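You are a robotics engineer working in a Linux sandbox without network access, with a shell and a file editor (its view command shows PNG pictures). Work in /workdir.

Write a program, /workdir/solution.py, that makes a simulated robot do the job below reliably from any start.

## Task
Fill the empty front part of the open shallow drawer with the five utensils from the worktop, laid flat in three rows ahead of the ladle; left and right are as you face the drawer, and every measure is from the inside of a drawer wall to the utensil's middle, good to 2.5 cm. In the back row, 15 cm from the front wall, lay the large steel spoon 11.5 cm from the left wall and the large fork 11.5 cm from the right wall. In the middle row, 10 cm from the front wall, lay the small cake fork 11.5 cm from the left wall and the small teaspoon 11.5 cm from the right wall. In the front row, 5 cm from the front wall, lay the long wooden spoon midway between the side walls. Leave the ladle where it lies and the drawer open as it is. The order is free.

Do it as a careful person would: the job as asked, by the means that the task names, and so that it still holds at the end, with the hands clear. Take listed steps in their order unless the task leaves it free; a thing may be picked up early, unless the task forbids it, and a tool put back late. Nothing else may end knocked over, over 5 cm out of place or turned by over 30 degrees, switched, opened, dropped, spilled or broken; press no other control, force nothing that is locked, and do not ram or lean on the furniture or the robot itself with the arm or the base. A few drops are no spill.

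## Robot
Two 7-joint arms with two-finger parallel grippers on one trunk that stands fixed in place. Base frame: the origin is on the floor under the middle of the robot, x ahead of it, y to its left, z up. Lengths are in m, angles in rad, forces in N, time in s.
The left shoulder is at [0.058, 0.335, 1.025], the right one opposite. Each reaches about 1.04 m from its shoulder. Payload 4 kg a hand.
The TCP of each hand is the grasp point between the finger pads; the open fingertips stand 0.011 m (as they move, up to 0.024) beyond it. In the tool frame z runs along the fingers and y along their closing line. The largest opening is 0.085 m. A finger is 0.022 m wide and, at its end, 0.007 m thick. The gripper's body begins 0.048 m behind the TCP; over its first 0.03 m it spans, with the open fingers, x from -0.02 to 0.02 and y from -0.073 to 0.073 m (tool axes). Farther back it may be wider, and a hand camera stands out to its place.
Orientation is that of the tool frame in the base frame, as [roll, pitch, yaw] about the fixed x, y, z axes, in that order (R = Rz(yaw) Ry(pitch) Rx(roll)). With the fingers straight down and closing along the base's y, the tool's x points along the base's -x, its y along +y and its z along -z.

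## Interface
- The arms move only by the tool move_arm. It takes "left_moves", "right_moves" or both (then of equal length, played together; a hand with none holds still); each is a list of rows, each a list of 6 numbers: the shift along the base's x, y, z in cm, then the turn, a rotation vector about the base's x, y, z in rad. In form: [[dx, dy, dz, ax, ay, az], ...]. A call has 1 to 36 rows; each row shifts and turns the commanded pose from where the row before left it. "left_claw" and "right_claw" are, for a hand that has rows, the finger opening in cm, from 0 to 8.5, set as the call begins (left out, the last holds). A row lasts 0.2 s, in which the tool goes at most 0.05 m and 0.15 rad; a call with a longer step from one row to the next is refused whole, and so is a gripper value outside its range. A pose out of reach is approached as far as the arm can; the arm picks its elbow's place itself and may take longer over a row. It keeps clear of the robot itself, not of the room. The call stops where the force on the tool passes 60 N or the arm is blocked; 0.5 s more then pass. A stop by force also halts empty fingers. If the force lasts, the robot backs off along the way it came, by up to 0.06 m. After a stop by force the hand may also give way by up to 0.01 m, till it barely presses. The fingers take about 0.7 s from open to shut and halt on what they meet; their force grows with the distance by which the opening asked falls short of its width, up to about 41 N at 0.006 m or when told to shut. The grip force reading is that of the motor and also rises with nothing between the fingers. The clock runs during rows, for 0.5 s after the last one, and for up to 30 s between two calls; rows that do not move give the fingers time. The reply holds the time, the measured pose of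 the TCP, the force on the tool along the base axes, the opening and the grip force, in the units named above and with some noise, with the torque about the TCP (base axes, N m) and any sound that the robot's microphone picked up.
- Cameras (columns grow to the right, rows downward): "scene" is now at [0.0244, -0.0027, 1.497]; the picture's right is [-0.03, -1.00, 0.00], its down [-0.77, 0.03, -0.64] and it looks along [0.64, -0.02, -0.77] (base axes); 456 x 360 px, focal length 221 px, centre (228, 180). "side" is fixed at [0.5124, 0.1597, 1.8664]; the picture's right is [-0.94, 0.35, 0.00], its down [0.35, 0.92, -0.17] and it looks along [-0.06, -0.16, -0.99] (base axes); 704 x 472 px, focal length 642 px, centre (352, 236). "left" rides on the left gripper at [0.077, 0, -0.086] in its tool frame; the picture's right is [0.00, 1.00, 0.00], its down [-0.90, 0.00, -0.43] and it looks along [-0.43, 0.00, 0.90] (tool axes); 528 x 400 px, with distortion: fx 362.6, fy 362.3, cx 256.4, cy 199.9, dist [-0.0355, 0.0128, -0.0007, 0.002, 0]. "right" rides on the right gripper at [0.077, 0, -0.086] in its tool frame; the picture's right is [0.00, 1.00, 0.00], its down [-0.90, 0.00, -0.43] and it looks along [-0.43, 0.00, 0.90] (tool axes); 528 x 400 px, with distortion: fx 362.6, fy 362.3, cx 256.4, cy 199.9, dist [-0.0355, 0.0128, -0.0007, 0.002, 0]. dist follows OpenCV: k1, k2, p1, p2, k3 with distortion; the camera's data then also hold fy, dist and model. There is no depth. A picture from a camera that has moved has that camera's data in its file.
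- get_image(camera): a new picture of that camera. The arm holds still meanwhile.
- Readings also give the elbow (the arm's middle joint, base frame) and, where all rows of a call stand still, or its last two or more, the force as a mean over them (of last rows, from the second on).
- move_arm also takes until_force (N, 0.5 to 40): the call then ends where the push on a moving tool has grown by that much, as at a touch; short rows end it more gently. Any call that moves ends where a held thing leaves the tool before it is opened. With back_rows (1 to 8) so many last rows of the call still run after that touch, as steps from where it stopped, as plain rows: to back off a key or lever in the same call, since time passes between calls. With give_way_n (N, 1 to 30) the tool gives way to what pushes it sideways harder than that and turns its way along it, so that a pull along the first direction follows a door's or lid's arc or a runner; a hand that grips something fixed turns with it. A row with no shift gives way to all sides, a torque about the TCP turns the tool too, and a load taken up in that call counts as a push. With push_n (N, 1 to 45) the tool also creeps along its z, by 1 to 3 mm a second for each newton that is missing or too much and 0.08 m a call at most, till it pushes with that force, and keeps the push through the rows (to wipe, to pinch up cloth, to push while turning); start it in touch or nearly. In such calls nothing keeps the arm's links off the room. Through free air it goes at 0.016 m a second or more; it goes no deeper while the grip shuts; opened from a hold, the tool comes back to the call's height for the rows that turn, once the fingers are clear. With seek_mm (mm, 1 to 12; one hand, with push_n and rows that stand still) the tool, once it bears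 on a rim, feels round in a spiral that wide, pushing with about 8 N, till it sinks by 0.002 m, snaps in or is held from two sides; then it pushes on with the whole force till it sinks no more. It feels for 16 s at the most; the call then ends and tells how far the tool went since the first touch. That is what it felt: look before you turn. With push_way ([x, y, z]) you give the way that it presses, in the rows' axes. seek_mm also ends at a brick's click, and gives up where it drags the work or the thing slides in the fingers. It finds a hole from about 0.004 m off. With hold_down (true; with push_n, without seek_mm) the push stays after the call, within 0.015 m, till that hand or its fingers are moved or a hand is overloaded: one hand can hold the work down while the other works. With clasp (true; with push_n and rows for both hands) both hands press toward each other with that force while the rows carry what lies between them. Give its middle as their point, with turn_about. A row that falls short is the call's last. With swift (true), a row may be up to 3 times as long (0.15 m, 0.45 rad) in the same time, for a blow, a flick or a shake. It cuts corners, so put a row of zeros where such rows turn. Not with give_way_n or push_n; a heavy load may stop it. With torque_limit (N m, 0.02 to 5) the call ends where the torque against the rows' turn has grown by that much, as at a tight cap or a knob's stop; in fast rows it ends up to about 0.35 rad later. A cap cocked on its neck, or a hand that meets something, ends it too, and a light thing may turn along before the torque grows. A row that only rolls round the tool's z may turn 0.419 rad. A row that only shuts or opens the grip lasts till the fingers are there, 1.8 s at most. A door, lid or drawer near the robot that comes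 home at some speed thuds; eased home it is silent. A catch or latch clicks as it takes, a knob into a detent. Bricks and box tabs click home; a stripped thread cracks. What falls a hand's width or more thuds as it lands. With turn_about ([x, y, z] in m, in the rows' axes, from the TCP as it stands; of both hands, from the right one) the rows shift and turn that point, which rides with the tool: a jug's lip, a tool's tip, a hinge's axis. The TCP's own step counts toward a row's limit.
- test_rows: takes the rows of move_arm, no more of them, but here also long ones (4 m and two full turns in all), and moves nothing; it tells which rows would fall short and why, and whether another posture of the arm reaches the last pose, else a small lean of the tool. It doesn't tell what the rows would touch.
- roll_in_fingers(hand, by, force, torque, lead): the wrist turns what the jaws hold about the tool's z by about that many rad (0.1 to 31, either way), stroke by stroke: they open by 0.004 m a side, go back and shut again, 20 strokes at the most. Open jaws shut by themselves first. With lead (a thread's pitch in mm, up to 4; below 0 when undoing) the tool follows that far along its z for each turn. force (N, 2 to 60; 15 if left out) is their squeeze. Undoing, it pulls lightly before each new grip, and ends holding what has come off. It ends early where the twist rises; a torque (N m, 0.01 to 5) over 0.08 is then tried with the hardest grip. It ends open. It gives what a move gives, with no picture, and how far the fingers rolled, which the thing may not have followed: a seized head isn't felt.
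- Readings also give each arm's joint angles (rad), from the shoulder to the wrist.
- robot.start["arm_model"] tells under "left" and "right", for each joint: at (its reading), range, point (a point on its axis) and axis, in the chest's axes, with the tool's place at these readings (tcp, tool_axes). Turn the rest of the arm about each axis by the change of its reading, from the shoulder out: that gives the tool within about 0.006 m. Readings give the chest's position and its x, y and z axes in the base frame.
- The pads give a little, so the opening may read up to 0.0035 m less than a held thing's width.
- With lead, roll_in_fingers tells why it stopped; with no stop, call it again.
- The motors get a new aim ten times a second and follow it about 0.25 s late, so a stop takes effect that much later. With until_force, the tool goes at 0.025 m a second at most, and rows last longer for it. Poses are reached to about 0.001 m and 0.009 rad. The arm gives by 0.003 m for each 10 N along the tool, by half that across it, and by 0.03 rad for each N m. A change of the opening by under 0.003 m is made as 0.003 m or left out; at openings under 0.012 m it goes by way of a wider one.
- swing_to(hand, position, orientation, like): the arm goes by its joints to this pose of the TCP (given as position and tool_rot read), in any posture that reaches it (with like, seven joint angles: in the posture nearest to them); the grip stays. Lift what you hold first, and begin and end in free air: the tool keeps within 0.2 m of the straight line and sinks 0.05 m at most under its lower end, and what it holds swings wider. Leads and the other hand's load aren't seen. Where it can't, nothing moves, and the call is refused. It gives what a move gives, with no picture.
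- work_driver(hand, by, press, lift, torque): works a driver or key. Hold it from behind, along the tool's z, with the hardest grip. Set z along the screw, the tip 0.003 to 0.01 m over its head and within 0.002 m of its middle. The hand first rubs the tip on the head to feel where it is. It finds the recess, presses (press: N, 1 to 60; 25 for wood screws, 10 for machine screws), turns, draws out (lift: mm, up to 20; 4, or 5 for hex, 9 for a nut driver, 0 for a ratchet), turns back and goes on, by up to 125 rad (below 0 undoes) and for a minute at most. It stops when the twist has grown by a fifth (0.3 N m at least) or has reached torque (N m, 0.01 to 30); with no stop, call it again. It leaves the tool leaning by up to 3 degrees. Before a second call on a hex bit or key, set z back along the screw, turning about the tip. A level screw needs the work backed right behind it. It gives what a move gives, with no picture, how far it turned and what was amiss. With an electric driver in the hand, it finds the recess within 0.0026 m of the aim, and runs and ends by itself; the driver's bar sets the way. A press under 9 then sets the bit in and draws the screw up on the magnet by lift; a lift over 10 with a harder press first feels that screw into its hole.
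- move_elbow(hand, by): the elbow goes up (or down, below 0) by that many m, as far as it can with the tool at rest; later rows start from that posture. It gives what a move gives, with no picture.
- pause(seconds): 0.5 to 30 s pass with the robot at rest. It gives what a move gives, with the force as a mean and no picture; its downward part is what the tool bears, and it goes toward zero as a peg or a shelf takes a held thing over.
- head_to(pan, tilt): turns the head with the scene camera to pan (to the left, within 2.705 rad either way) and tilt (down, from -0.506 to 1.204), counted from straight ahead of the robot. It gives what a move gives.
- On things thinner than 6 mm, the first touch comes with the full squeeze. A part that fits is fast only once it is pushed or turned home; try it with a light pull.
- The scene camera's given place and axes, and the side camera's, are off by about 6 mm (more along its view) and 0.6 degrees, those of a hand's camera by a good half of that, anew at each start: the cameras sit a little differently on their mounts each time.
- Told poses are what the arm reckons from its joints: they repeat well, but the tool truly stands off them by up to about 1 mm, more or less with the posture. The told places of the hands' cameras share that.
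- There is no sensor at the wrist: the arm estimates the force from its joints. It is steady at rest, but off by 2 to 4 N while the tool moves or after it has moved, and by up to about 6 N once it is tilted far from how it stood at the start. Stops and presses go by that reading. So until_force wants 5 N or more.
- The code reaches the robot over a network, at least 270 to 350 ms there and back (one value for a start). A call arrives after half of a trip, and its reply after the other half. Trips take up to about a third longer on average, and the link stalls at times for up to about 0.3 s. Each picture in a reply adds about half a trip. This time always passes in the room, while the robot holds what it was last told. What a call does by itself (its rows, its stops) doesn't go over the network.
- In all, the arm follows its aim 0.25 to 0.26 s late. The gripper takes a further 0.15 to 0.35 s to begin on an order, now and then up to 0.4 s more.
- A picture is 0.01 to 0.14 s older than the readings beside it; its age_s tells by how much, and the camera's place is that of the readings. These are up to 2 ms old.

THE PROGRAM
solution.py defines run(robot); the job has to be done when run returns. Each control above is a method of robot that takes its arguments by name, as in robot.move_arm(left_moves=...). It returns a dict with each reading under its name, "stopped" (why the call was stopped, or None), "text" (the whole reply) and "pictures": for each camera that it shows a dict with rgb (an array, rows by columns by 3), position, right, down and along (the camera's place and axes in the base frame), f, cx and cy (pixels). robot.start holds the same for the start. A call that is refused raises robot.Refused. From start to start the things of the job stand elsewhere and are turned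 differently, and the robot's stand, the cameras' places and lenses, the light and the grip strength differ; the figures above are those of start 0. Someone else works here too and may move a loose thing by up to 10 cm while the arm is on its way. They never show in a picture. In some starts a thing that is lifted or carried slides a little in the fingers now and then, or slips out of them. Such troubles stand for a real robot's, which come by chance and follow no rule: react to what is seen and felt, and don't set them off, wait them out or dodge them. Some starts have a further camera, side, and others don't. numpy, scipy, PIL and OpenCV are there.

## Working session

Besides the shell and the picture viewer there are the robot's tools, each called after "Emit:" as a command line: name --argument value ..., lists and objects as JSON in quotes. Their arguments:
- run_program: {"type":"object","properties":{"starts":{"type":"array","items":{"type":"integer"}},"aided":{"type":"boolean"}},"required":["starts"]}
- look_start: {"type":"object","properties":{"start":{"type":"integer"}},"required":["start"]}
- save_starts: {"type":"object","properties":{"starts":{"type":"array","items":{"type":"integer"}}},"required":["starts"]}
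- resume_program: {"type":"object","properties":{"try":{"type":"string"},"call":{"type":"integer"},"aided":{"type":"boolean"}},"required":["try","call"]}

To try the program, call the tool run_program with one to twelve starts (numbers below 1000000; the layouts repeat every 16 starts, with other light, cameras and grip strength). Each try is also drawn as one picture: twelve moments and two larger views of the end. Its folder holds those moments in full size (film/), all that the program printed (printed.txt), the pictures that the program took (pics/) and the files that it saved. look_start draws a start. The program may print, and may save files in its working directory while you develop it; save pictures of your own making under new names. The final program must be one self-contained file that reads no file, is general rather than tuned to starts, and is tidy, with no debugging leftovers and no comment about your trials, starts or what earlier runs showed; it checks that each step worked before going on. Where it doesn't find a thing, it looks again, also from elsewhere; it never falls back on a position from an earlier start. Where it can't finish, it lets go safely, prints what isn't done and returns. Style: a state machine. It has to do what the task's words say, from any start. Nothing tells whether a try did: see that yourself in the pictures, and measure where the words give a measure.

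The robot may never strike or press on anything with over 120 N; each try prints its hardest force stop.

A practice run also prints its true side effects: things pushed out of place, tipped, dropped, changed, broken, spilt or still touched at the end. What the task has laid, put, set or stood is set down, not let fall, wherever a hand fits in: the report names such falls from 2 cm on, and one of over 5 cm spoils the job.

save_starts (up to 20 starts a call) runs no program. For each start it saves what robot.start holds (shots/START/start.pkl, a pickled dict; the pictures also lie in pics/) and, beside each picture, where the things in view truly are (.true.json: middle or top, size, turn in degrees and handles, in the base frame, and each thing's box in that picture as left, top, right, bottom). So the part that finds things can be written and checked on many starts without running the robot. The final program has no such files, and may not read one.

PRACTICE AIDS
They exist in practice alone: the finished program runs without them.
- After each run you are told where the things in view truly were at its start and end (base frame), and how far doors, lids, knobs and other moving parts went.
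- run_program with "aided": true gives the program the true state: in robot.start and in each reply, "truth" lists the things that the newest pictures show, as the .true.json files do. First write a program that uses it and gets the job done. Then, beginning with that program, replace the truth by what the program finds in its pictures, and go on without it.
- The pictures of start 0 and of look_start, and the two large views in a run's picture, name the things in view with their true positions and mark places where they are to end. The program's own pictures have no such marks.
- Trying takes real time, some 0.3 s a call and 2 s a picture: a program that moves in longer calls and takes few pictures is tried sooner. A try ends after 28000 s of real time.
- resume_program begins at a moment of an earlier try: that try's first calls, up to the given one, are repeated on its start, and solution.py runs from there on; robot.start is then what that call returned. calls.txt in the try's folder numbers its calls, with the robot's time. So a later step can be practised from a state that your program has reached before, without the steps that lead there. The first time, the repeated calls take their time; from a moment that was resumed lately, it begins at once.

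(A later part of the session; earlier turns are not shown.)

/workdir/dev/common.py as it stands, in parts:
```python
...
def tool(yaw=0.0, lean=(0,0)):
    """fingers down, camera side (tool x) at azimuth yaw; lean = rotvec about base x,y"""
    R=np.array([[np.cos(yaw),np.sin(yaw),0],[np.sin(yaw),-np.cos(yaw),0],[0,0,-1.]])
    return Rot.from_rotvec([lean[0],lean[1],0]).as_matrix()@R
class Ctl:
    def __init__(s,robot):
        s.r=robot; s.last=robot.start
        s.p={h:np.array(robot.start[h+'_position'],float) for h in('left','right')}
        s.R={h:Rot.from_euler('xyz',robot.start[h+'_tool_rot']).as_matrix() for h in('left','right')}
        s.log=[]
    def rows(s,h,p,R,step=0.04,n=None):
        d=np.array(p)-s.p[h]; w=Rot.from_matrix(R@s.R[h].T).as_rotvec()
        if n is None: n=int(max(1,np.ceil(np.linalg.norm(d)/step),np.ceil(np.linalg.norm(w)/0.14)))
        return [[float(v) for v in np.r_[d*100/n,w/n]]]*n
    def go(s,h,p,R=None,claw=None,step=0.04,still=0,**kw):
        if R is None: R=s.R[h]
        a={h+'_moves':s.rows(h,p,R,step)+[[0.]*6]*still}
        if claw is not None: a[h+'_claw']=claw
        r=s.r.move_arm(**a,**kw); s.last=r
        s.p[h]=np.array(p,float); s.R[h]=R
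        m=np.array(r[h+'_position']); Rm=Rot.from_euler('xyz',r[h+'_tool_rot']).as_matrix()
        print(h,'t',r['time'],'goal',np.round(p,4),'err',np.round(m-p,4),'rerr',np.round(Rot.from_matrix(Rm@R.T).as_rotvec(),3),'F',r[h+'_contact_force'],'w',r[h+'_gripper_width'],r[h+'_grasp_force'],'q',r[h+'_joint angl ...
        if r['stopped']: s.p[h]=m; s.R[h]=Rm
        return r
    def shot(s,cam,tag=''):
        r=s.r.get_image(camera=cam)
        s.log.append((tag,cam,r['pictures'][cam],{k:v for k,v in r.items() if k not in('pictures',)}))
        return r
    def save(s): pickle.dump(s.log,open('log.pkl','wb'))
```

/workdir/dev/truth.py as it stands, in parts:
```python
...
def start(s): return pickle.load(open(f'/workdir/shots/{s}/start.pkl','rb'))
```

Emit:
run_program --starts '[0]' --aided true

```text
start 0: the program ran to its end; ended at 39 s after 28 calls; force stops 0; side effects: none; picture: runs/002_start0/film.png
truly, at the start (base frame, m): spoon middle [0.549, 0.116, 0.905], turned -90.0 degrees; pan unit drawer top [0.493, 0.001, 0.764], turned -90.0 degrees; fork middle [0.643, 0.142, 0.905], turned -90.0 degrees; cake fork middle [0.559, -0.132, 0.905], turned -90.0 degrees; teaspoon middle [0.63, -0.121, 0.905], turned -90.0 degrees; wooden spoon middle [0.71, 0.0, 0.908], turned -90.0 degrees; dishwasher power button middle [0.494, -0.303, 0.818], slid to -0.0 (shut 0.0, open 0.004); utensil drawer middle [0.45, 0.001, 0.784], slid to 0.26 (shut 0.0, open 0.384)
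truly, at the end (base frame, m): spoon middle [0.549, 0.116, 0.905], turned -90.0 degrees; pan unit drawer top [0.493, 0.001, 0.764], turned -90.0 degrees; fork middle [0.643, 0.142, 0.905], turned -90.0 degrees; cake fork middle [0.559, -0.132, 0.905], turned -90.0 degrees; teaspoon middle [0.63, -0.121, 0.905], turned -90.0 degrees; wooden spoon middle [0.71, 0.0, 0.908], turned -90.0 degrees; utensil drawer middle [0.45, 0.001, 0.784], slid to 0.26 (shut 0.0, open 0.384); dishwasher power button middle [0.494, -0.303, 0.818], slid to -0.0 (shut 0.0, open 0.004)
truly, parts that move: dishwasher power button slides from 0 (shut) to 4 (open) mm: -0 at the start, -0 to -0 on the way, -0 at the end; utensil drawer slides from 0 (shut) to 384 (open) mm: 260 at the start, 260 to 260 on the way, 260 at the end; dishwasher dial turns from 0 (shut) to 120 (open) degrees: 0 at the start, 0 to 0 on the way, 0 at the end; foil drawer slides from 0 (shut) to 384 (open) mm: 0 at the start, 0 to 0 on the way, 0 at the end
8 -0.     -0.0011] rerr [ 0.002 -0.    -0.001] F [-0.1, -1.3, 0.4] w 0.0852 0.1 q [0.372, 0.435, -0.841, 1.04, 0.328, 1.791, 2.051] stop None []
taken
left t 7.9 goal [0.36 0.15 1.17] err [-0.0011  0.0006 -0.0003] rerr [-0.004 -0.002 -0.   ] F [-1.1, 0.6, 0.8] w 0.0852 0.0 q [-0.169, 0.148, -0.841, 1.353, 0.108, 1.686, 2.489] stop None []
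left t 10.7 goal [0.6  0.15 1.15] err [ 0.0004  0.0001 -0.001 ] rerr [ 0.     0.005 -0.002] F [-0.3, -0.4, 0.9] w 0.0852 0.1 q [0.176, 0.782, -0.675, 0.436, 0.501, 1.998, 2.67] stop None []
left t 13.8 goal [0.58 0.   1.15] err [ 0.0071  0.0666 -0.0016] rerr [ 0.001 -0.007 -0.001] F [-0.6, 0.0, -0.2] w 0.0852 0.0 q [0.461, 0.831, -0.019, 0.246, 0.019, 2.058, 2.677] stop None []
left t 17.5 goal [0.55 0.1  1.05] err [0.0181 0.0249 0.0386] rerr [-0.014 -0.002  0.656] F [0.1, -1.3, 0.4] w 0.0852 0.1 q [-0.045, 1.035, -1.798, 0.895, 1.251, 2.047, 3.063] stop None []
left t 19.9 goal [0.55 0.1  0.97] err [0.0183 0.0239 0.0386] rerr [-0.009 -0.005  0.658] F [-1.3, 0.3, 1.2] w 0.0405 0.0 q [-0.136, 1.08, -1.651, 1.126, 1.152, 1.831, 2.988] stop None []
left t 22.9 goal [0.55 0.1  1.1 ] err [ 0.0162  0.0241 -0.0045] rerr [-0.015 -0.007  0.665] F [-0.5, -0.5, 1.5] w 0.0 26.6 q [-0.04, 1.021, -1.792, 0.881, 1.244, 2.053, 3.06] stop None []
left t 25.4 goal [0.36 0.   1.1 ] err [ 0.0162  0.0245 -0.0056] rerr [-0.015 -0.015  0.661] F [-0.2, 0.1, 0.4] w 0.0852 0.1 q [0.047, 0.833, -1.733, 1.332, 0.88, 1.84, 2.512] stop None []
left t 27.7 goal [0.36 0.   1.1 ] err [ 0.0163  0.0245 -0.0056] rerr [-0.015 -0.009  0.659] F [-0.4, -0.6, 0.9] w 0.0148 0.0 q [0.045, 0.834, -1.735, 1.33, 0.88, 1.84, 2.513] stop None []
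left hand would fall short: row 7, 8, 9, 10, 11 (row 7: joint 6, 7 at its end (1 is at the shoulder); short by 0.018 m and 0.0 rad; no clear posture reaches the last pose from here; it does with the tool turned by [-0.07, -0.524, 0.0] rad about the base axes)
left t 32.2 goal [0.36 0.35 1.2 ] err [ 0.0162  0.0246 -0.0057] rerr [ 0.002 -0.017  0.665] F [-0.5, -1.0, 0.7] w 0.0852 0.0 q [-1.236, 0.478, -1.84, 1.346, 0.501, 1.883, 2.012] stop None []
right t 35.0 goal [ 0.55 -0.13  1.05] err [-0.0611 -0.0802  0.0443] rerr [ 0.003 -0.001 -0.478] F [-1.1, -2.1, -0.2] w 0.0852 0.0 q [2.716, -1.009, 1.141, 1.346, 1.051, 2.047, 3.06] stop None []
right t 38.3 goal [0.36 0.   1.1 ] err [-0.0599 -0.0806  0.0447] rerr [ 0.003 -0.001 -0.478] F [-0.3, -0.9, -0.1] w 0.0852 0.0 q [2.897, -0.656, 1.199, 1.492, 0.637, 1.854, 2.656] stop None []
```

```bash
cd /workdir; ls runs/ runs/002_start0 runs/002_start0/*/; cat runs/002_start0/calls.txt | cut -c1-200 | head -12; head -40 runs/002_start0/printed.txt | cut -c1-250; ls
```

```text
runs/:
002_start0

runs/002_start0:
calls.txt
film
film.png
log.pkl
pics
printed.txt
solution.py

runs/002_start0/film/:
00_0s.png
01_6s.png
02_6s.png
03_11s.png
04_17s.png
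05_21s.png
06_21s.png
07_28s.png
08_28s.png
09_35s.png
10_35s.png
11_39s.png

runs/002_start0/pics/:
000_left.json
000_left.png
000_right.json
000_right.png
000_scene.json
000_scene.png
000_side.json
000_side.png
004_left.json
004_left.png
006_left.json
006_left.png
008_left.json
008_left.png
011_left.json
011_left.png
014_left.json
014_left.png
016_left.json
016_left.png
017_scene.json
017_scene.png
018_side.json
018_side.png
020_left.json
020_left.png
022_left.json
022_left.png
025_scene.json
025_scene.png
026_side.json
026_side.png
031_right.json
031_right.png
033_right.json
033_right.png
1 3.6 s move_arm
2 5.8 s move_arm
3 6.1 s get_image
4 7.9 s move_arm
5 8.2 s get_image
6 10.7 s move_arm
7 11.0 s get_image
8 13.8 s move_arm
9 14.2 s get_image
10 17.5 s move_arm
11 17.8 s get_image
12 19.9 s move_arm
<class 'list'> ['spoon', 'pan unit drawer', 'fork', 'cake fork', 'teaspoon', 'wooden spoon', 'dishwasher power button', 'utensil drawer']
right t 3.6 goal [ 0.35 -0.4   1.2 ] err [ 0.     -0.0004 -0.0001] rerr [ 0.004 -0.    -0.   ] F [-0.7, -1.2, -0.9] w 0.0852 0.0 q [1.347, -0.26, 1.218, 1.414, 0.248, 1.812, 3.061] stop None []
time: 3.6
left_position: [0.4102, 0.208, 1.1577]
left_tool_rot: [3.141, 0.0, 3.141]
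left_contact_force: [-0.6, -0.4, 0.1]
left_moment: [0.15, -0.08, 0.0]
left_gripper_width: 0.0852
left_grasp_force: 0.0
left_joint angles: [-0.295, 0.209, -0.812, 1.332, 0.152, 1.663, 2.651]
left_elbow: [0.1368, 0.3611, 1.437]
right_position: [0.35, -0.4004, 1.1999]
right_tool_rot: [3.138, 0.0, -3.142]
right_contact_force: [-0.7, -1.2, -0.9]
right_moment: [0.05, -0.01, 0.05]
right_gripper_width: 0.0852
right_grasp_force: 0.0
right_joint angles: [1.347, -0.26, 1.218, 1.414, 0.248, 1.812, 3.061]
right_elbow: [0.047, -0.432, 1.4332]
right joints allow a turn about the tool's z of: [6.283, -0.524]
chest position: [0.0, 0.0001, 1.025]
chest axes: [[1.0, 0.0, 0.0], [0.0, 1.0, 0.0], [0.0, 0.0, 1.0]]
head pan, tilt: [-0.033, 0.878]
left t 5.8 goal [0.36 0.   1.17] err [-0.0008 -0.     -0.0011] rerr [ 0.002 -0.    -0.001] F [-0.1, -1.3, 0.4] w 0.0852 0.1 q [0.372, 0.435, -0.841, 1.04, 0.328, 1.791, 2.051] stop None []
taken
left t 7.9 goal [0.36 0.15 1.17] err [-0.0011  0.0006 -0.0003] rerr [-0.004 -0.002 -0.   ] F [-1.1, 0.6, 0.8] w 0.0852 0.0 q [-0.169, 0.148, -0.841, 1.353, 0.108, 1.686, 2.489] stop None []
left t 10.7 goal [0.6  0.15 1.15] err [ 0.0004  0.0001 -0.001 ] rerr [ 0.     0.005 -0.002] F [-0.3, -0.4, 0.9] w 0.0852 0.1 q [0.176, 0.782, -0.675, 0.436, 0.501, 1.998, 2.67] stop None []
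left t 13.8 goal [0.58 0.   1.15] err [ 0.0071  0.0666 -0.0016] rerr [ 0.001 -0.007 -0.001] F [-0.6, 0.0, -0.2] w 0.0852 0.0 q [0.461, 0.831, -0.019, 0.246, 0.019, 2.058, 2.677] stop None []
left t 17.5 goal [0.55 0.1  1.05] err [0.0181 0.0249 0.0386] rerr [-0.014 -0.002  0.656] F [0.1, -1.3, 0.4] w 0.0852 0.1 q [-0.045, 1.035, -1.798, 0.895, 1.251, 2.047, 3.063] stop None []
left t 19.9 goal [0.55 0.1  0.97] err [0.0183 0.0239 0.0386] rerr [-0.009 -0.005  0.658] F [-1.3, 0.3, 1.2] w 0.0405 0.0 q [-0.136, 1.08, -1.651, 1.126, 1.152, 1.831, 2.988] stop None []
left t 22.9 goal [0.55 0.1  1.1 ] err [ 0.0162  0.0241 -0.0045] rerr [-0.015 -0.007  0.665] F [-0.5, -0.5, 1.5] w 0.0 26.6 q [-0.04, 1.021, -1.792, 0.881, 1.244, 2.053, 3.06] stop None []
left t 25.4 goal [0.36 0.   1.1 ] err [ 0.0162  0.0245 -0.0056] rerr [-0.015 -0.015  0.661] F [-0.2, 0.1, 0.4] w 0.0852 0.1 q [0.047, 0.833, -1.733, 1.332, 0.88, 1.84, 2.512] stop None []
left t 27.7 goal [0.36 0.   1.1 ] err [ 0.0163  0.0245 -0.0056] rerr [-0.015 -0.009  0.659] F [-0.4, -0.6, 0.9] w 0.0148 0.0 q [0.045, 0.834, -1.735, 1.33, 0.88, 1.84, 2.513] stop None []
left hand would fall short: row 7, 8, 9, 10, 11 (row 7: joint 6, 7 at its end (1 is at the shoulder); short by 0.018 m and 0.0 rad; no clear posture reaches the last pose from here; it does with the tool turned by [-0.07, -0.524, 0.0] rad about the b
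left t 32.2 goal [0.36 0.35 1.2 ] err [ 0.0162  0.0246 -0.0057] rerr [ 0.002 -0.017  0.665] F [-0.5, -1.0, 0.7] w 0.0852 0.0 q [-1.236, 0.478, -1.84, 1.346, 0.501, 1.883, 2.012] stop None []
right t 35.0 goal [ 0.55 -0.13  1.05] err [-0.0611 -0.0802  0.0443] rerr [ 0.003 -0.001 -0.478] F [-1.1, -2.1, -0.2] w 0.0852 0.0 q [2.716, -1.009, 1.141, 1.346, 1.051, 2.047, 3.06] stop None []
right t 38.3 goal [0.36 0.   1.1 ] err [-0.0599 -0.0806  0.0447] rerr [ 0.003 -0.001 -0.478] F [-0.3, -0.9, -0.1] w 0.0852 0.0 q [2.897, -0.656, 1.199, 1.492, 0.637, 1.854, 2.656] stop None []
dev
pics
runs
shots
solution.py
start0
```

View /workdir/runs/002_start0/film.png

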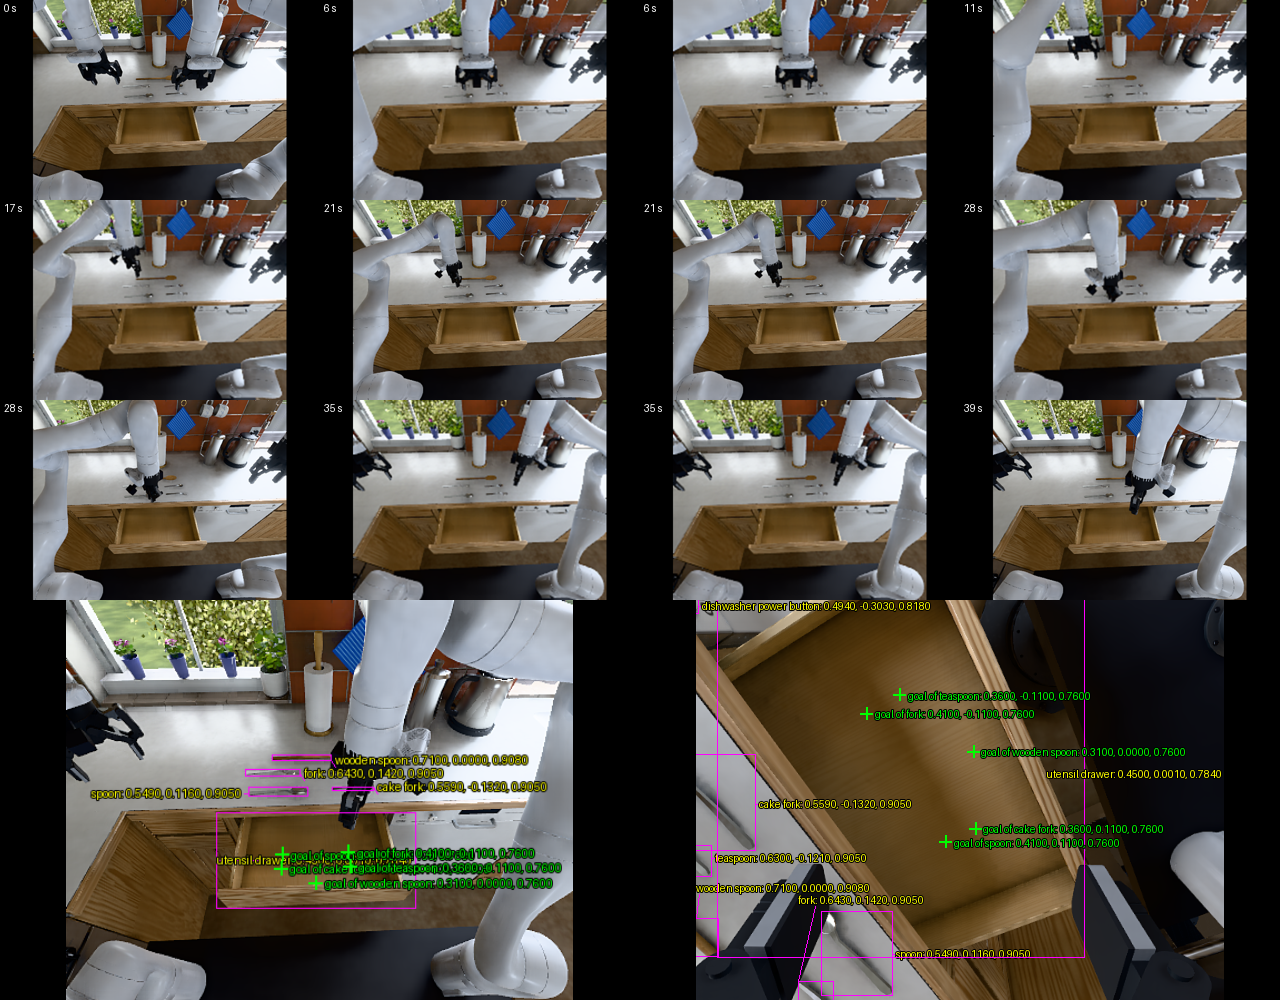

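```bash
cd /workdir; cat > dev/mont.py <<'E'
import cv2,sys,numpy as np
def mont(ims,cols,out,size=None,labels=None):
    if size: ims=[cv2.resize(i,size,interpolation=cv2.INTER_AREA if size[0]<i.shape[1] else cv2.INTER_CUBIC) for i in ims]
    h=max(i.shape[0] for i in ims); w=max(i.shape[1] for i in ims)
    rows=(len(ims)+cols-1)//cols; M=np.zeros((rows*h,cols*w,3),np.uint8)
    for k,i in enumerate(ims):
        if i.ndim==2: i=np.dstack([i]*3)
        i=np.ascontiguousarray(i).copy()
        if labels: cv2.putText(i,str(labels[k]),(4,16),0,0.5,(255,255,0),1)
        M[k//cols*h:k//cols*h+i.shape[0],k%cols*w:k%cols*w+i.shape[1]]=i
    cv2.imwrite(out,M[...,::-1])
if __name__=='__main__':
    out,cols,scale=sys.argv[1],int(sys.argv[2]),float(sys.argv[3])
    ims=[cv2.imread(f)[...,::-1] for f in sys.argv[4:]]
    ims=[cv2.resize(i,None,fx=scale,fy=scale,interpolation=cv2.INTER_AREA if scale<1 else cv2.INTER_CUBIC) for i in ims]
    mont(ims,cols,out,labels=[f.split('/')[-1][:-4] for f in sys.argv[4:]])
E
cd runs/002_start0/pics; python3 /workdir/dev/mont.py /workdir/dev/a.png 3 1 004_left.png 006_left.png 008_left.png 016_left.png 020_left.png 022_left.png
```

```text
(no output)
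```

View /workdir/dev/a.png

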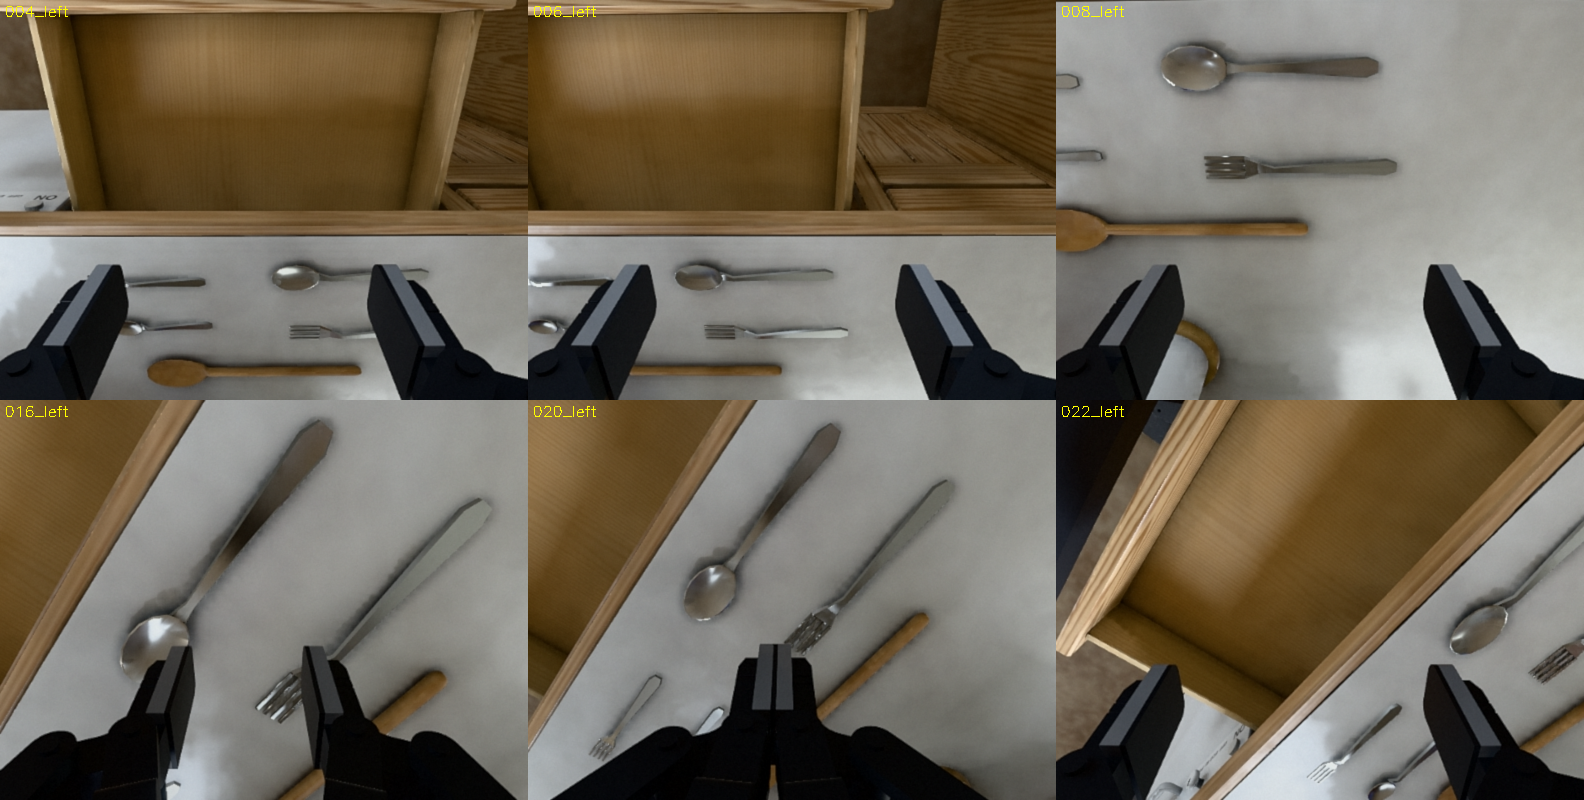

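```bash
cd /workdir; cat > dev/vis.py <<'E'
import numpy as np, cv2, json
def load(path):
    d=json.load(open(path+'.json')); d={k:(np.array(v) if isinstance(v,list) else v) for k,v in d.items()}
    d['rgb']=cv2.imread(path+'.png')[...,::-1].copy(); return d
def project(p,P):
    d=np.asarray(P,float)-p['position']; z=d@p['along']; x=d@p['right']/z; y=d@p['down']/z
    if 'dist' in p:
        k1,k2,p1,p2,k3=p['dist']; r2=np.minimum(x*x+y*y,2); k=1+r2*(k1+r2*(k2+r2*k3))
        x,y=x*k+2*p1*x*y+p2*(r2+2*x*x), y*k+p1*(r2+2*y*y)+2*p2*x*y
    return np.stack([p['cx']+p['f']*x,p['cy']+p.get('fy',p['f'])*y],-1)
def ray(p,u,v):
    K=np.array([[p['f'],0,p['cx']],[0,p.get('fy',p['f']),p['cy']],[0,0,1.]])
    x,y=cv2.undistortPoints(np.array([[[u,v]]],float),K,p.get('dist',np.zeros(5)))[0,0]
    return p['along']+x*p['right']+y*p['down']
def hit(p,u,v,z):
    d=ray(p,u,v); return p['position']+d*(z-p['position'][2])/d[2]
def tri(obs):
    A=np.zeros((3,3));b=np.zeros(3)
    for p,u,v in obs:
        d=ray(p,u,v); d/=np.linalg.norm(d); M=np.eye(3)-np.outer(d,d); A+=M; b+=M@p['position']
    return np.linalg.solve(A,b)
def ortho(p,z,x0,x1,y0,y1,res=0.001):
    """rows: x from x1 down to x0; cols: y from y1 down to y0"""
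    X,Y=np.meshgrid(np.arange(x1,x0,-res),np.arange(y1,y0,-res),indexing='ij')
    uv=project(p,np.dstack([X,Y,np.full_like(X,z)])).astype(np.float32)
    return cv2.remap(p['rgb'],uv[...,0],uv[...,1],cv2.INTER_CUBIC)
E
python3 - <<'E'
import re
s=open('/workdir/dev/common.py').read()
s=s.replace("if r['stopped']: s.p[h]=m; s.R[h]=Rm","if r['stopped'] or np.linalg.norm(m-p)>0.006: s.p[h]=m; s.R[h]=Rm")
open('/workdir/dev/common.py','w').write(s)
E
cat dev/common.py > solution.py; cat >> solution.py <<'E'
def run(robot):
    c=Ctl(robot); T={t['name']:t for t in robot.start['truth']}
    pi=np.pi
    c.go('right',[0.35,-0.42,1.15],tool(pi-0.8))
    c.go('left',[0.40,0.15,1.1],tool(-pi/2)); c.shot('left','A')
    c.go('left',[0.36,0.0,1.1],tool(-pi/2)); c.shot('left','B')
    c.go('left',[0.42,-0.05,1.1],tool(-pi/2,(-0.4,0))); c.shot('left','C')
    c.go('left',[0.28,-0.05,1.1],tool(-pi/2,(-0.4,0))); c.shot('left','D')
    c.go('left',[0.36,0.12,1.0],tool(-pi/2,(-0.2,0))); c.shot('left','E')
    c.go('left',[0.549,0.11,1.02],tool(-pi/2)); c.shot('left','F')
    c.go('left',[0.549,0.11,0.95],tool(-pi/2),claw=3); c.shot('left','G')
    r=c.go('left',[0.549,0.11,0.91],until_force=6,step=0.003); print(r['text']); c.shot('left','H')
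    p=c.p['left']+[0,0,0.003]
    c.go('left',p,still=2); 
    r=c.go('left',p,claw=0,still=5); print(r['text']); c.shot('left','I')
    c.go('left',p+[0,0,0.03],step=0.01); c.shot('left','J'); c.shot('scene'); c.shot('side')
    c.go('left',[0.36,0.11,0.95]); c.shot('left','K'); c.shot('scene'); c.shot('side')
    c.go('left',[0.36,0.11,0.82]); c.shot('left','L'); c.shot('scene'); c.shot('side')
    # look at the left gripper with the right camera
    c.go('right',[0.36,-0.2,1.0],tool(pi/2,(0.6,0))); c.shot('right','M')
    r=c.go('left',[0.36,0.11,0.77],until_force=6,step=0.003); print(r['text']); c.shot('left','N'); c.shot('right','O')
    c.go('left',c.p['left']+[0,0,0.002],still=2); 
    c.go('left',c.p['left'],claw=2.5,still=4); c.shot('left','P'); c.shot('right','Q')
    c.go('left',[0.36,0.11,0.95]); c.shot('left','R'); c.shot('right','S')
    c.go('left',[0.36,0.11,0.95],claw=0.8,still=4);c.shot('right','T')
    c.go('left',[0.36,0.11,1.05],claw=8.5); c.shot('left','U')
    c.save()
E
```

```text
(no output)
```

Emit:
run_program --starts '[0]' --aided true

```text
start 0: the program ran to its end; ended at 57 s after 48 calls; force stops 0; side effects: none; picture: runs/003_start0/film.png
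truly, at the start (base frame, m): spoon middle [0.549, 0.116, 0.905], turned -90.0 degrees; pan unit drawer top [0.493, 0.001, 0.764], turned -90.0 degrees; fork middle [0.643, 0.142, 0.905], turned -90.0 degrees; cake fork middle [0.559, -0.132, 0.905], turned -90.0 degrees; teaspoon middle [0.63, -0.121, 0.905], turned -90.0 degrees; wooden spoon middle [0.71, 0.0, 0.908], turned -90.0 degrees; dishwasher power button middle [0.494, -0.303, 0.818], slid to -0.0 (shut 0.0, open 0.004); utensil drawer middle [0.45, 0.001, 0.784], slid to 0.26 (shut 0.0, open 0.384)
truly, at the end (base frame, m): spoon middle [0.55, 0.116, 0.905], turned -90.0 degrees; pan unit drawer top [0.493, 0.001, 0.764], turned -90.0 degrees; fork middle [0.643, 0.142, 0.905], turned -90.0 degrees; cake fork middle [0.559, -0.132, 0.905], turned -90.0 degrees; teaspoon middle [0.63, -0.121, 0.905], turned -90.0 degrees; wooden spoon middle [0.71, 0.0, 0.908], turned -90.0 degrees; utensil drawer middle [0.45, 0.001, 0.784], slid to 0.26 (shut 0.0, open 0.384)
truly, parts that move: dishwasher power button slides from 0 (shut) to 4 (open) mm: -0 at the start, -0 to -0 on the way, -0 at the end; utensil drawer slides from 0 (shut) to 384 (open) mm: 260 at the start, 260 to 260 on the way, 260 at the end; dishwasher dial turns from 0 (shut) to 120 (open) degrees: 0 at the start, 0 to 0 on the way, 0 at the end; foil drawer slides from 0 (shut) to 384 (open) mm: 0 at the start, 0 to 0 on the way, 0 at the end
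0 q [0.309, 0.552, -0.442, 2.056, 0.401, 0.62, 0.543] stop None []
right t 39.5 goal [ 0.36 -0.2   1.  ] err [-0.0007  0.     -0.0005] rerr [-0.005  0.001  0.001] F [1.0, -1.1, -0.7] w 0.0852 0.2 q [0.115, 0.117, 0.293, 2.096, -0.684, 1.159, 2.105] stop None []
left t 43.5 goal [0.36 0.11 0.77] err [0.0002 0.0004 0.0175] rerr [-0.     0.     0.001] F [1.0, -1.2, -0.7] w 0.0 30.1 q [0.354, 0.62, -0.382, 2.084, 0.457, 0.52, 0.494] stop stopped in row 14 (left hand): the force on the tool changed by as much as was asked; the commanded pose now lies on the row's line, as far along as the tool got []
time: 43.5
left_position: [0.3602, 0.1104, 0.7875]
left_tool_rot: [-3.14, 0.002, -1.568]
left_contact_force: [1.0, -1.2, -0.7]
left_moment: [0.1, 0.15, 0.02]
left_gripper_width: 0.0
left_grasp_force: 30.1
left_joint angles: [0.354, 0.62, -0.382, 2.084, 0.457, 0.52, 0.494]
left_elbow: [0.2891, 0.2511, 1.369]
right_position: [0.3593, -0.2002, 1.0002]
right_tool_rot: [3.138, -0.598, 1.571]
right_contact_force: [0.6, -0.8, -0.8]
right_moment: [0.23, 0.04, 0.07]
right_gripper_width: 0.0852
right_grasp_force: 0.0
right_joint angles: [0.113, 0.112, 0.293, 2.1, -0.688, 1.157, 2.108]
right_elbow: [0.1088, -0.3299, 1.4429]
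left joints allow a turn about the tool's z of: [3.316, -5.061]
chest position: [0.0, 0.0001, 1.025]
chest axes: [[1.0, 0.0, 0.0], [0.0, 1.0, 0.0], [0.0, 0.0, 1.0]]
head pan, tilt: [-0.033, 0.878]
stopped in row 14 (left hand): the force on the tool changed by as much as was asked; the commanded pose now lies on the row's line, as far along as the tool got
left t 45.9 goal [0.3602 0.1104 0.7895] err [ 0.     -0.0006 -0.0002] rerr [0. 0. 0.] F [0.5, -1.2, -1.3] w 0.0 29.8 q [0.354, 0.616, -0.386, 2.082, 0.454, 0.524, 0.494] stop None []
left t 48.1 goal [0.3602 0.1104 0.7895] err [-0.0001 -0.0006 -0.0002] rerr [0. 0. 0.] F [0.4, -1.1, -1.3] w 0.0248 0.0 q [0.354, 0.616, -0.386, 2.082, 0.454, 0.524, 0.494] stop None []
left t 51.1 goal [0.36 0.11 0.95] err [-0.0007 -0.0001  0.0005] rerr [0. 0. 0.] F [-0.3, -2.2, 1.0] w 0.0248 0.0 q [0.178, 0.316, -0.583, 1.873, 0.206, 1.011, 0.719] stop None []
left t 54.2 goal [0.36 0.11 0.95] err [-0.0006 -0.0002  0.0002] rerr [0. 0. 0.] F [-0.5, -2.2, 0.9] w 0.008 0.0 q [0.178, 0.318, -0.583, 1.873, 0.206, 1.012, 0.719] stop None []
left t 56.1 goal [0.36 0.11 1.05] err [-0.0002 -0.0007  0.0001] rerr [-0.005 -0.002  0.001] F [-0.1, -1.1, -0.1] w 0.0852 0.1 q [0.136, 0.206, -0.604, 1.655, 0.119, 1.314, 0.808] stop None []
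```

```bash
cd /workdir; grep -E "^(left|right) t" runs/003_start0/printed.txt | cut -c1-215 | head -16; cat > dev/logm.py <<'E'
import pickle,sys; sys.path.insert(0,'/workdir/dev')
from mont import mont
L=pickle.load(open(sys.argv[1]+'/log.pkl','rb')); tags=sys.argv[3].split(',')
S=[l for t in tags for l in L if l[0]==t]
mont([l[2]['rgb'] for l in S],int(sys.argv[2]),'/workdir/dev/a.png',labels=[l[0] for l in S])
E
python3 dev/logm.py runs/003_start0 3 A,B,C,D,E,F,G,H,I,J,L,M; cp dev/a.png dev/b.png;  python3 dev/logm.py runs/003_start0 3 O,Q,S,T,P,U
```

```text
right t 2.5 goal [ 0.35 -0.42  1.15] err [-0.0004 -0.0004 -0.0004] rerr [-0.002 -0.001  0.   ] F [-0.4, 0.5, 0.9] w 0.0852 0.1 q [0.08, -0.038, 0.37, 1.564, 0.014, 1.613, 2.632] stop None []
left t 5.7 goal [0.4  0.15 1.1 ] err [ 0.0006  0.0003 -0.0002] rerr [ 0.005  0.004 -0.004] F [-0.2, -1.3, 1.1] w 0.0852 0.1 q [0.03, 0.222, -0.583, 1.475, 0.124, 1.489, 0.962] stop None []
left t 7.8 goal [0.36 0.   1.1 ] err [ 0.0002 -0.0003  0.0002] rerr [0.011 0.002 0.003] F [-1.0, 1.3, 0.6] w 0.0852 0.0 q [0.433, 0.391, -0.634, 1.272, 0.23, 1.557, 0.532] stop None []
left t 9.8 goal [ 0.42 -0.05  1.1 ] err [-0.0004 -0.0006  0.0002] rerr [ 0.005 -0.003  0.   ] F [-1.2, -1.6, 0.0] w 0.0852 0.0 q [0.169, 0.401, -0.705, 1.356, -0.016, 1.183, 0.78] stop None []
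left t 11.9 goal [ 0.28 -0.05  1.1 ] err [ 0.0006  0.0004 -0.0004] rerr [ 0.004 -0.007  0.004] F [-0.6, 0.4, 0.4] w 0.0852 0.1 q [0.175, 0.126, -0.782, 1.669, -0.155, 1.061, 0.686] stop None []
left t 14.6 goal [0.36 0.12 1.  ] err [ 0.0003  0.0001 -0.0002] rerr [-0.001 -0.001  0.004] F [-0.4, 0.5, 1.1] w 0.0852 0.0 q [-0.08, 0.171, -0.618, 1.887, -0.087, 1.016, 1.084] stop None []
left t 16.9 goal [0.549 0.11  1.02 ] err [0.0002 0.0002 0.    ] rerr [0.002 0.006 0.004] F [0.3, -0.8, -0.2] w 0.0852 0.0 q [0.159, 0.625, -0.511, 1.143, 0.291, 1.447, 0.942] stop None []
left t 19.2 goal [0.549 0.11  0.95 ] err [ 0.0003 -0.0002  0.0002] rerr [0.004 0.004 0.004] F [-0.5, -2.4, 0.7] w 0.0304 0.1 q [0.155, 0.672, -0.494, 1.293, 0.316, 1.258, 0.913] stop None []
left t 22.8 goal [0.549 0.11  0.91 ] err [ 0.0001 -0.0004  0.0131] rerr [0.004 0.004 0.004] F [-1.1, 0.0, 2.2] w 0.0304 0.0 q [0.157, 0.696, -0.483, 1.34, 0.328, 1.189, 0.899] stop stopped in row 11 (left hand): the
left t 24.7 goal [0.5491 0.1096 0.9261] err [0.0003 0.0001 0.0001] rerr [0. 0. 0.] F [-1.3, 0.2, -0.5] w 0.0304 0.1 q [0.157, 0.693, -0.485, 1.335, 0.326, 1.196, 0.901] stop None []
left t 27.3 goal [0.5491 0.1096 0.9261] err [ 0.0005 -0.0005  0.0065] rerr [-0.007 -0.012 -0.002] F [-1.9, 0.0, 9.5] w 0.0 31.4 q [0.152, 0.681, -0.489, 1.339, 0.325, 1.192, 0.902] stop None []
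left t 29.1 goal [0.5491 0.1096 0.9561] err [-0.0008  0.0014 -0.007 ] rerr [ 0.005  0.007 -0.   ] F [-1.1, -1.1, -0.2] w 0.0 29.6 q [0.152, 0.665, -0.492, 1.309, 0.316, 1.243, 0.913] stop stopped in row 3 (left hand
left t 32.6 goal [0.36 0.11 0.95] err [-0.0009  0.0007  0.0003] rerr [ 0.    -0.002  0.002] F [0.0, -0.2, 0.5] w 0.0 29.7 q [0.18, 0.314, -0.579, 1.876, 0.206, 1.009, 0.723] stop None []
left t 35.7 goal [0.36 0.11 0.82] err [-0.0001  0.0006 -0.0002] rerr [0.002 0.002 0.001] F [-1.5, -0.5, 0.1] w 0.0 30.0 q [0.309, 0.552, -0.442, 2.056, 0.401, 0.62, 0.543] stop None []
right t 39.5 goal [ 0.36 -0.2   1.  ] err [-0.0007  0.     -0.0005] rerr [-0.005  0.001  0.001] F [1.0, -1.1, -0.7] w 0.0852 0.2 q [0.115, 0.117, 0.293, 2.096, -0.684, 1.159, 2.105] stop None []
left t 43.5 goal [0.36 0.11 0.77] err [0.0002 0.0004 0.0175] rerr [-0.     0.     0.001] F [1.0, -1.2, -0.7] w 0.0 30.1 q [0.354, 0.62, -0.382, 2.084, 0.457, 0.52, 0.494] stop stopped in row 14 (left hand): the forc
```

View /workdir/dev/b.png

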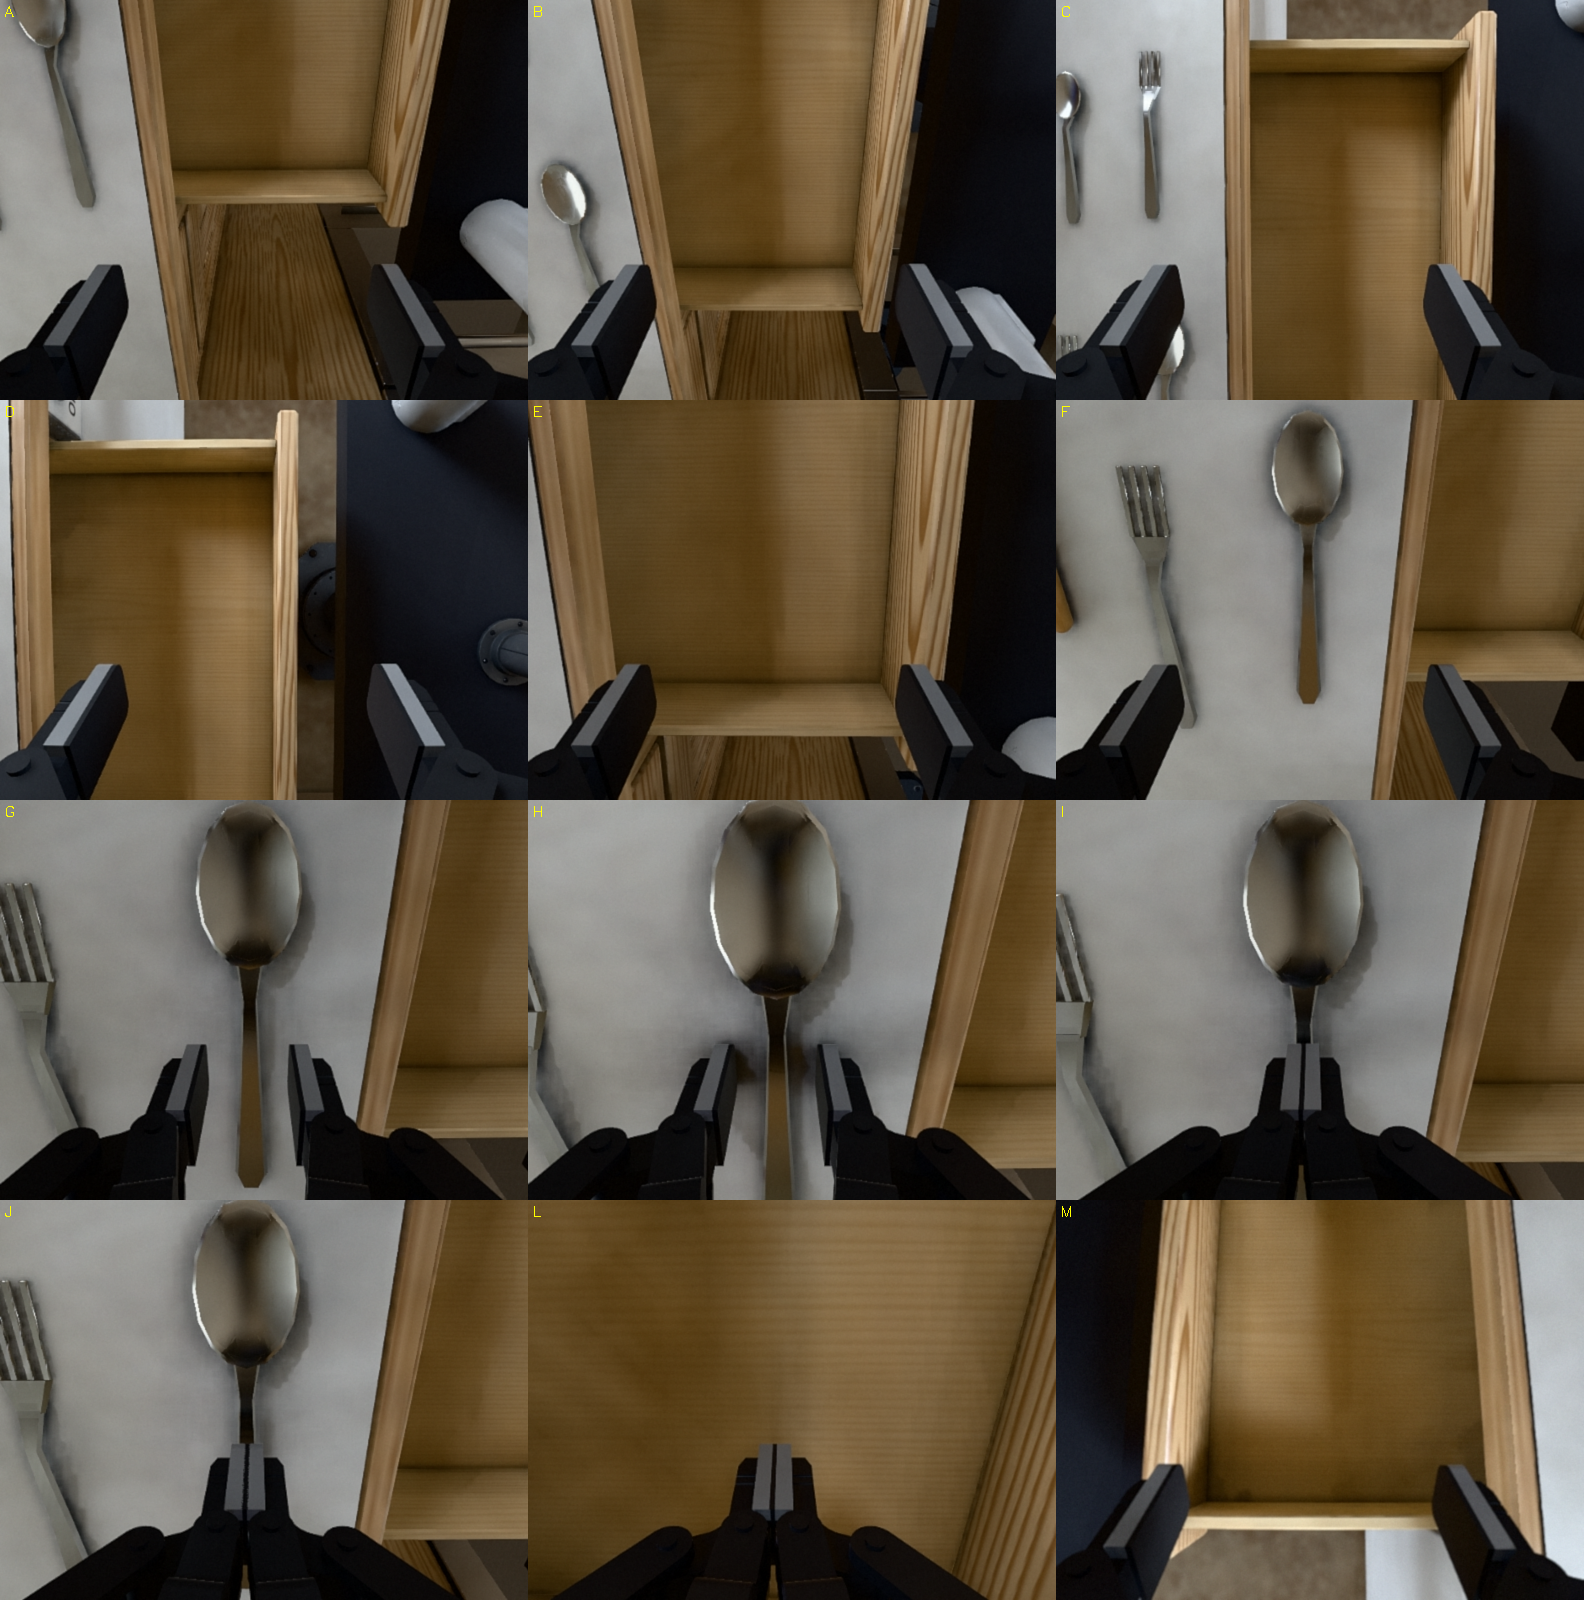

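View /workdir/dev/a.png

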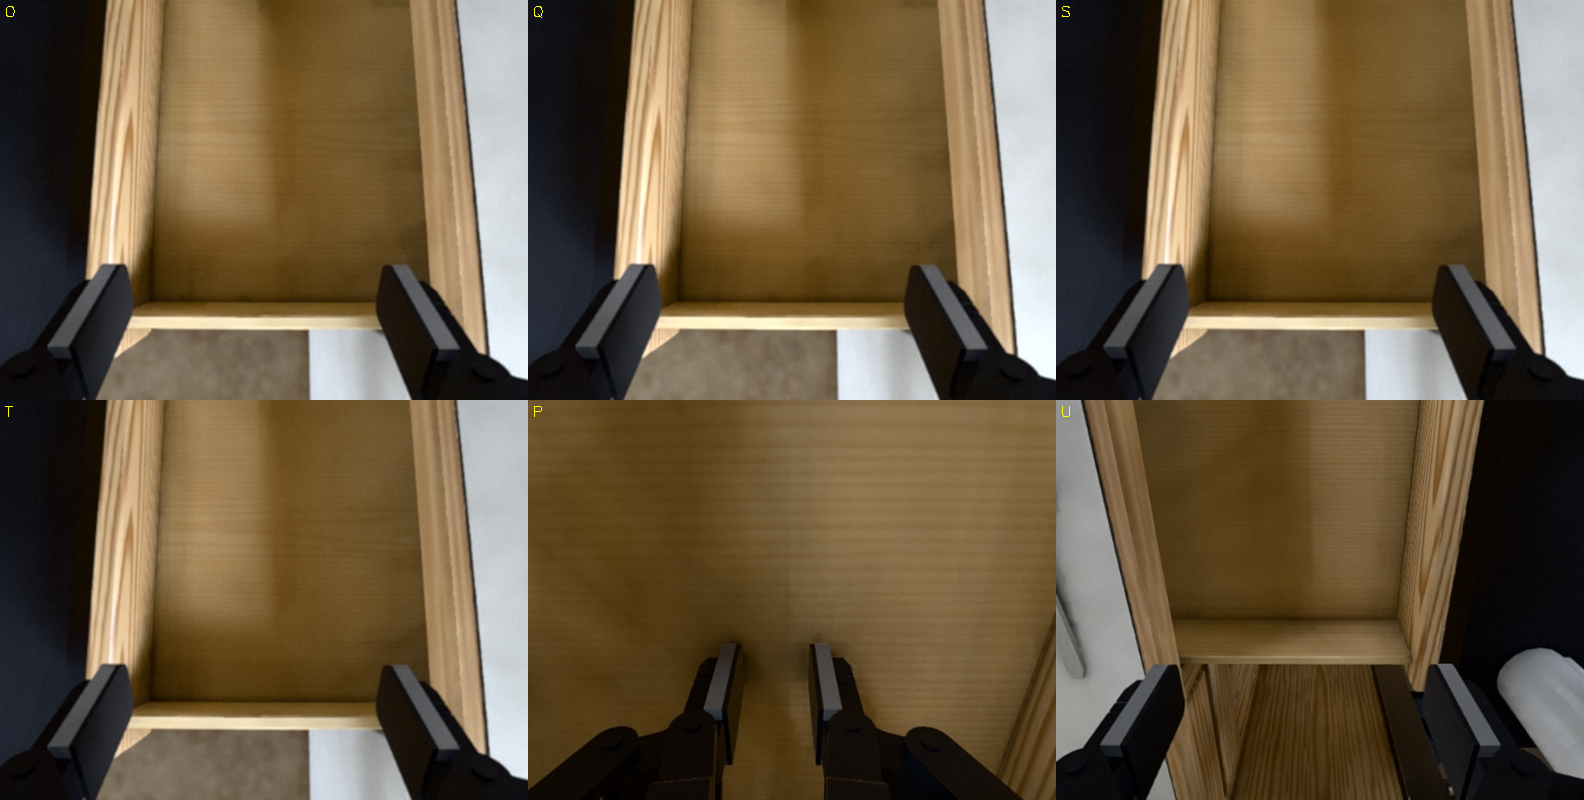

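```bash
cd /workdir; grep -E "stopped in row 3" runs/003_start0/printed.txt | cut -c150-500; cat dev/common.py | sed 's/^        print(h,/        if s.verbose: print(h,/; s/^class Ctl:/class Ctl:\n    verbose=False/' > dev/c2.py; mv dev/c2.py dev/common.py; cat dev/common.py > solution.py; cat >> solution.py <<'E'
def run(robot):
    c=Ctl(robot); T={t['name']:t for t in robot.start['truth']}
    pi=np.pi
    c.go('right',[0.35,-0.42,1.15],tool(pi-0.8))
    c.go('left',[0.40,0.15,1.1],tool(-pi/2))
    c.go('left',[0.549,0.11,0.96],tool(-pi/2),claw=2.5)
    def truth(n):
        r=c.shot('left','x'); 
        for t in r['truth']:
            if t['name']==n: return t
    for n in ['spoon','fork']:
      for off,clr,claw in [(0,0.001,0),(0,0.001,0.6),(0,0.001,0.4),(0.015,0.001,0),(0.015,0.001,0.6),(0.03,0.001,0),(0.03,0.001,0.8),(-0.015,0.001,0)]:
        t=T[n]
        c.go('left',[t['centre'][0],t['centre'][1],0.96]); t=truth(n); T[n]=t
        a=np.radians(t['yaw']); d=np.array([np.cos(a),np.sin(a),0]); 
        p=np.array(t['centre'])-d*off
        c.go('left',[p[0],p[1],0.935],tool(a),claw=2.5)
        r=c.go('left',[p[0],p[1],0.915],until_force=5,step=0.003); z=r['left_position'][2]
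        p[2]=z+clr
        c.go('left',p)
        r=c.go('left',p,claw=claw,still=3)
        s=f"{n} off {off} claw {claw} touch {z:.4f} | dz {r['left_position'][2]-p[2]:.4f} w {r['left_gripper_width']} g {r['left_grasp_force']} F {r['left_contact_force']}"
        r=c.go('left',p+[0,0,0.04],step=0.01); t=truth(n)
        print(s,'| w',r['left_gripper_width'],r['left_grasp_force'],t['centre'],t['yaw'],t['tilt'],t['foot_top_z'],(r['stopped'] or '')[:100])
        c.go('left',p+[0,0,0.001],step=0.01)
        c.go('left',p+[0,0,0.001],claw=2.5,still=3)
        c.go('left',p+[0,0,0.04])
    c.save()
E
```

```text
.492, 1.309, 0.316, 1.243, 0.913] stop stopped in row 3 (left hand): the held thing left the tool; the commanded pose is now the measured one []
```

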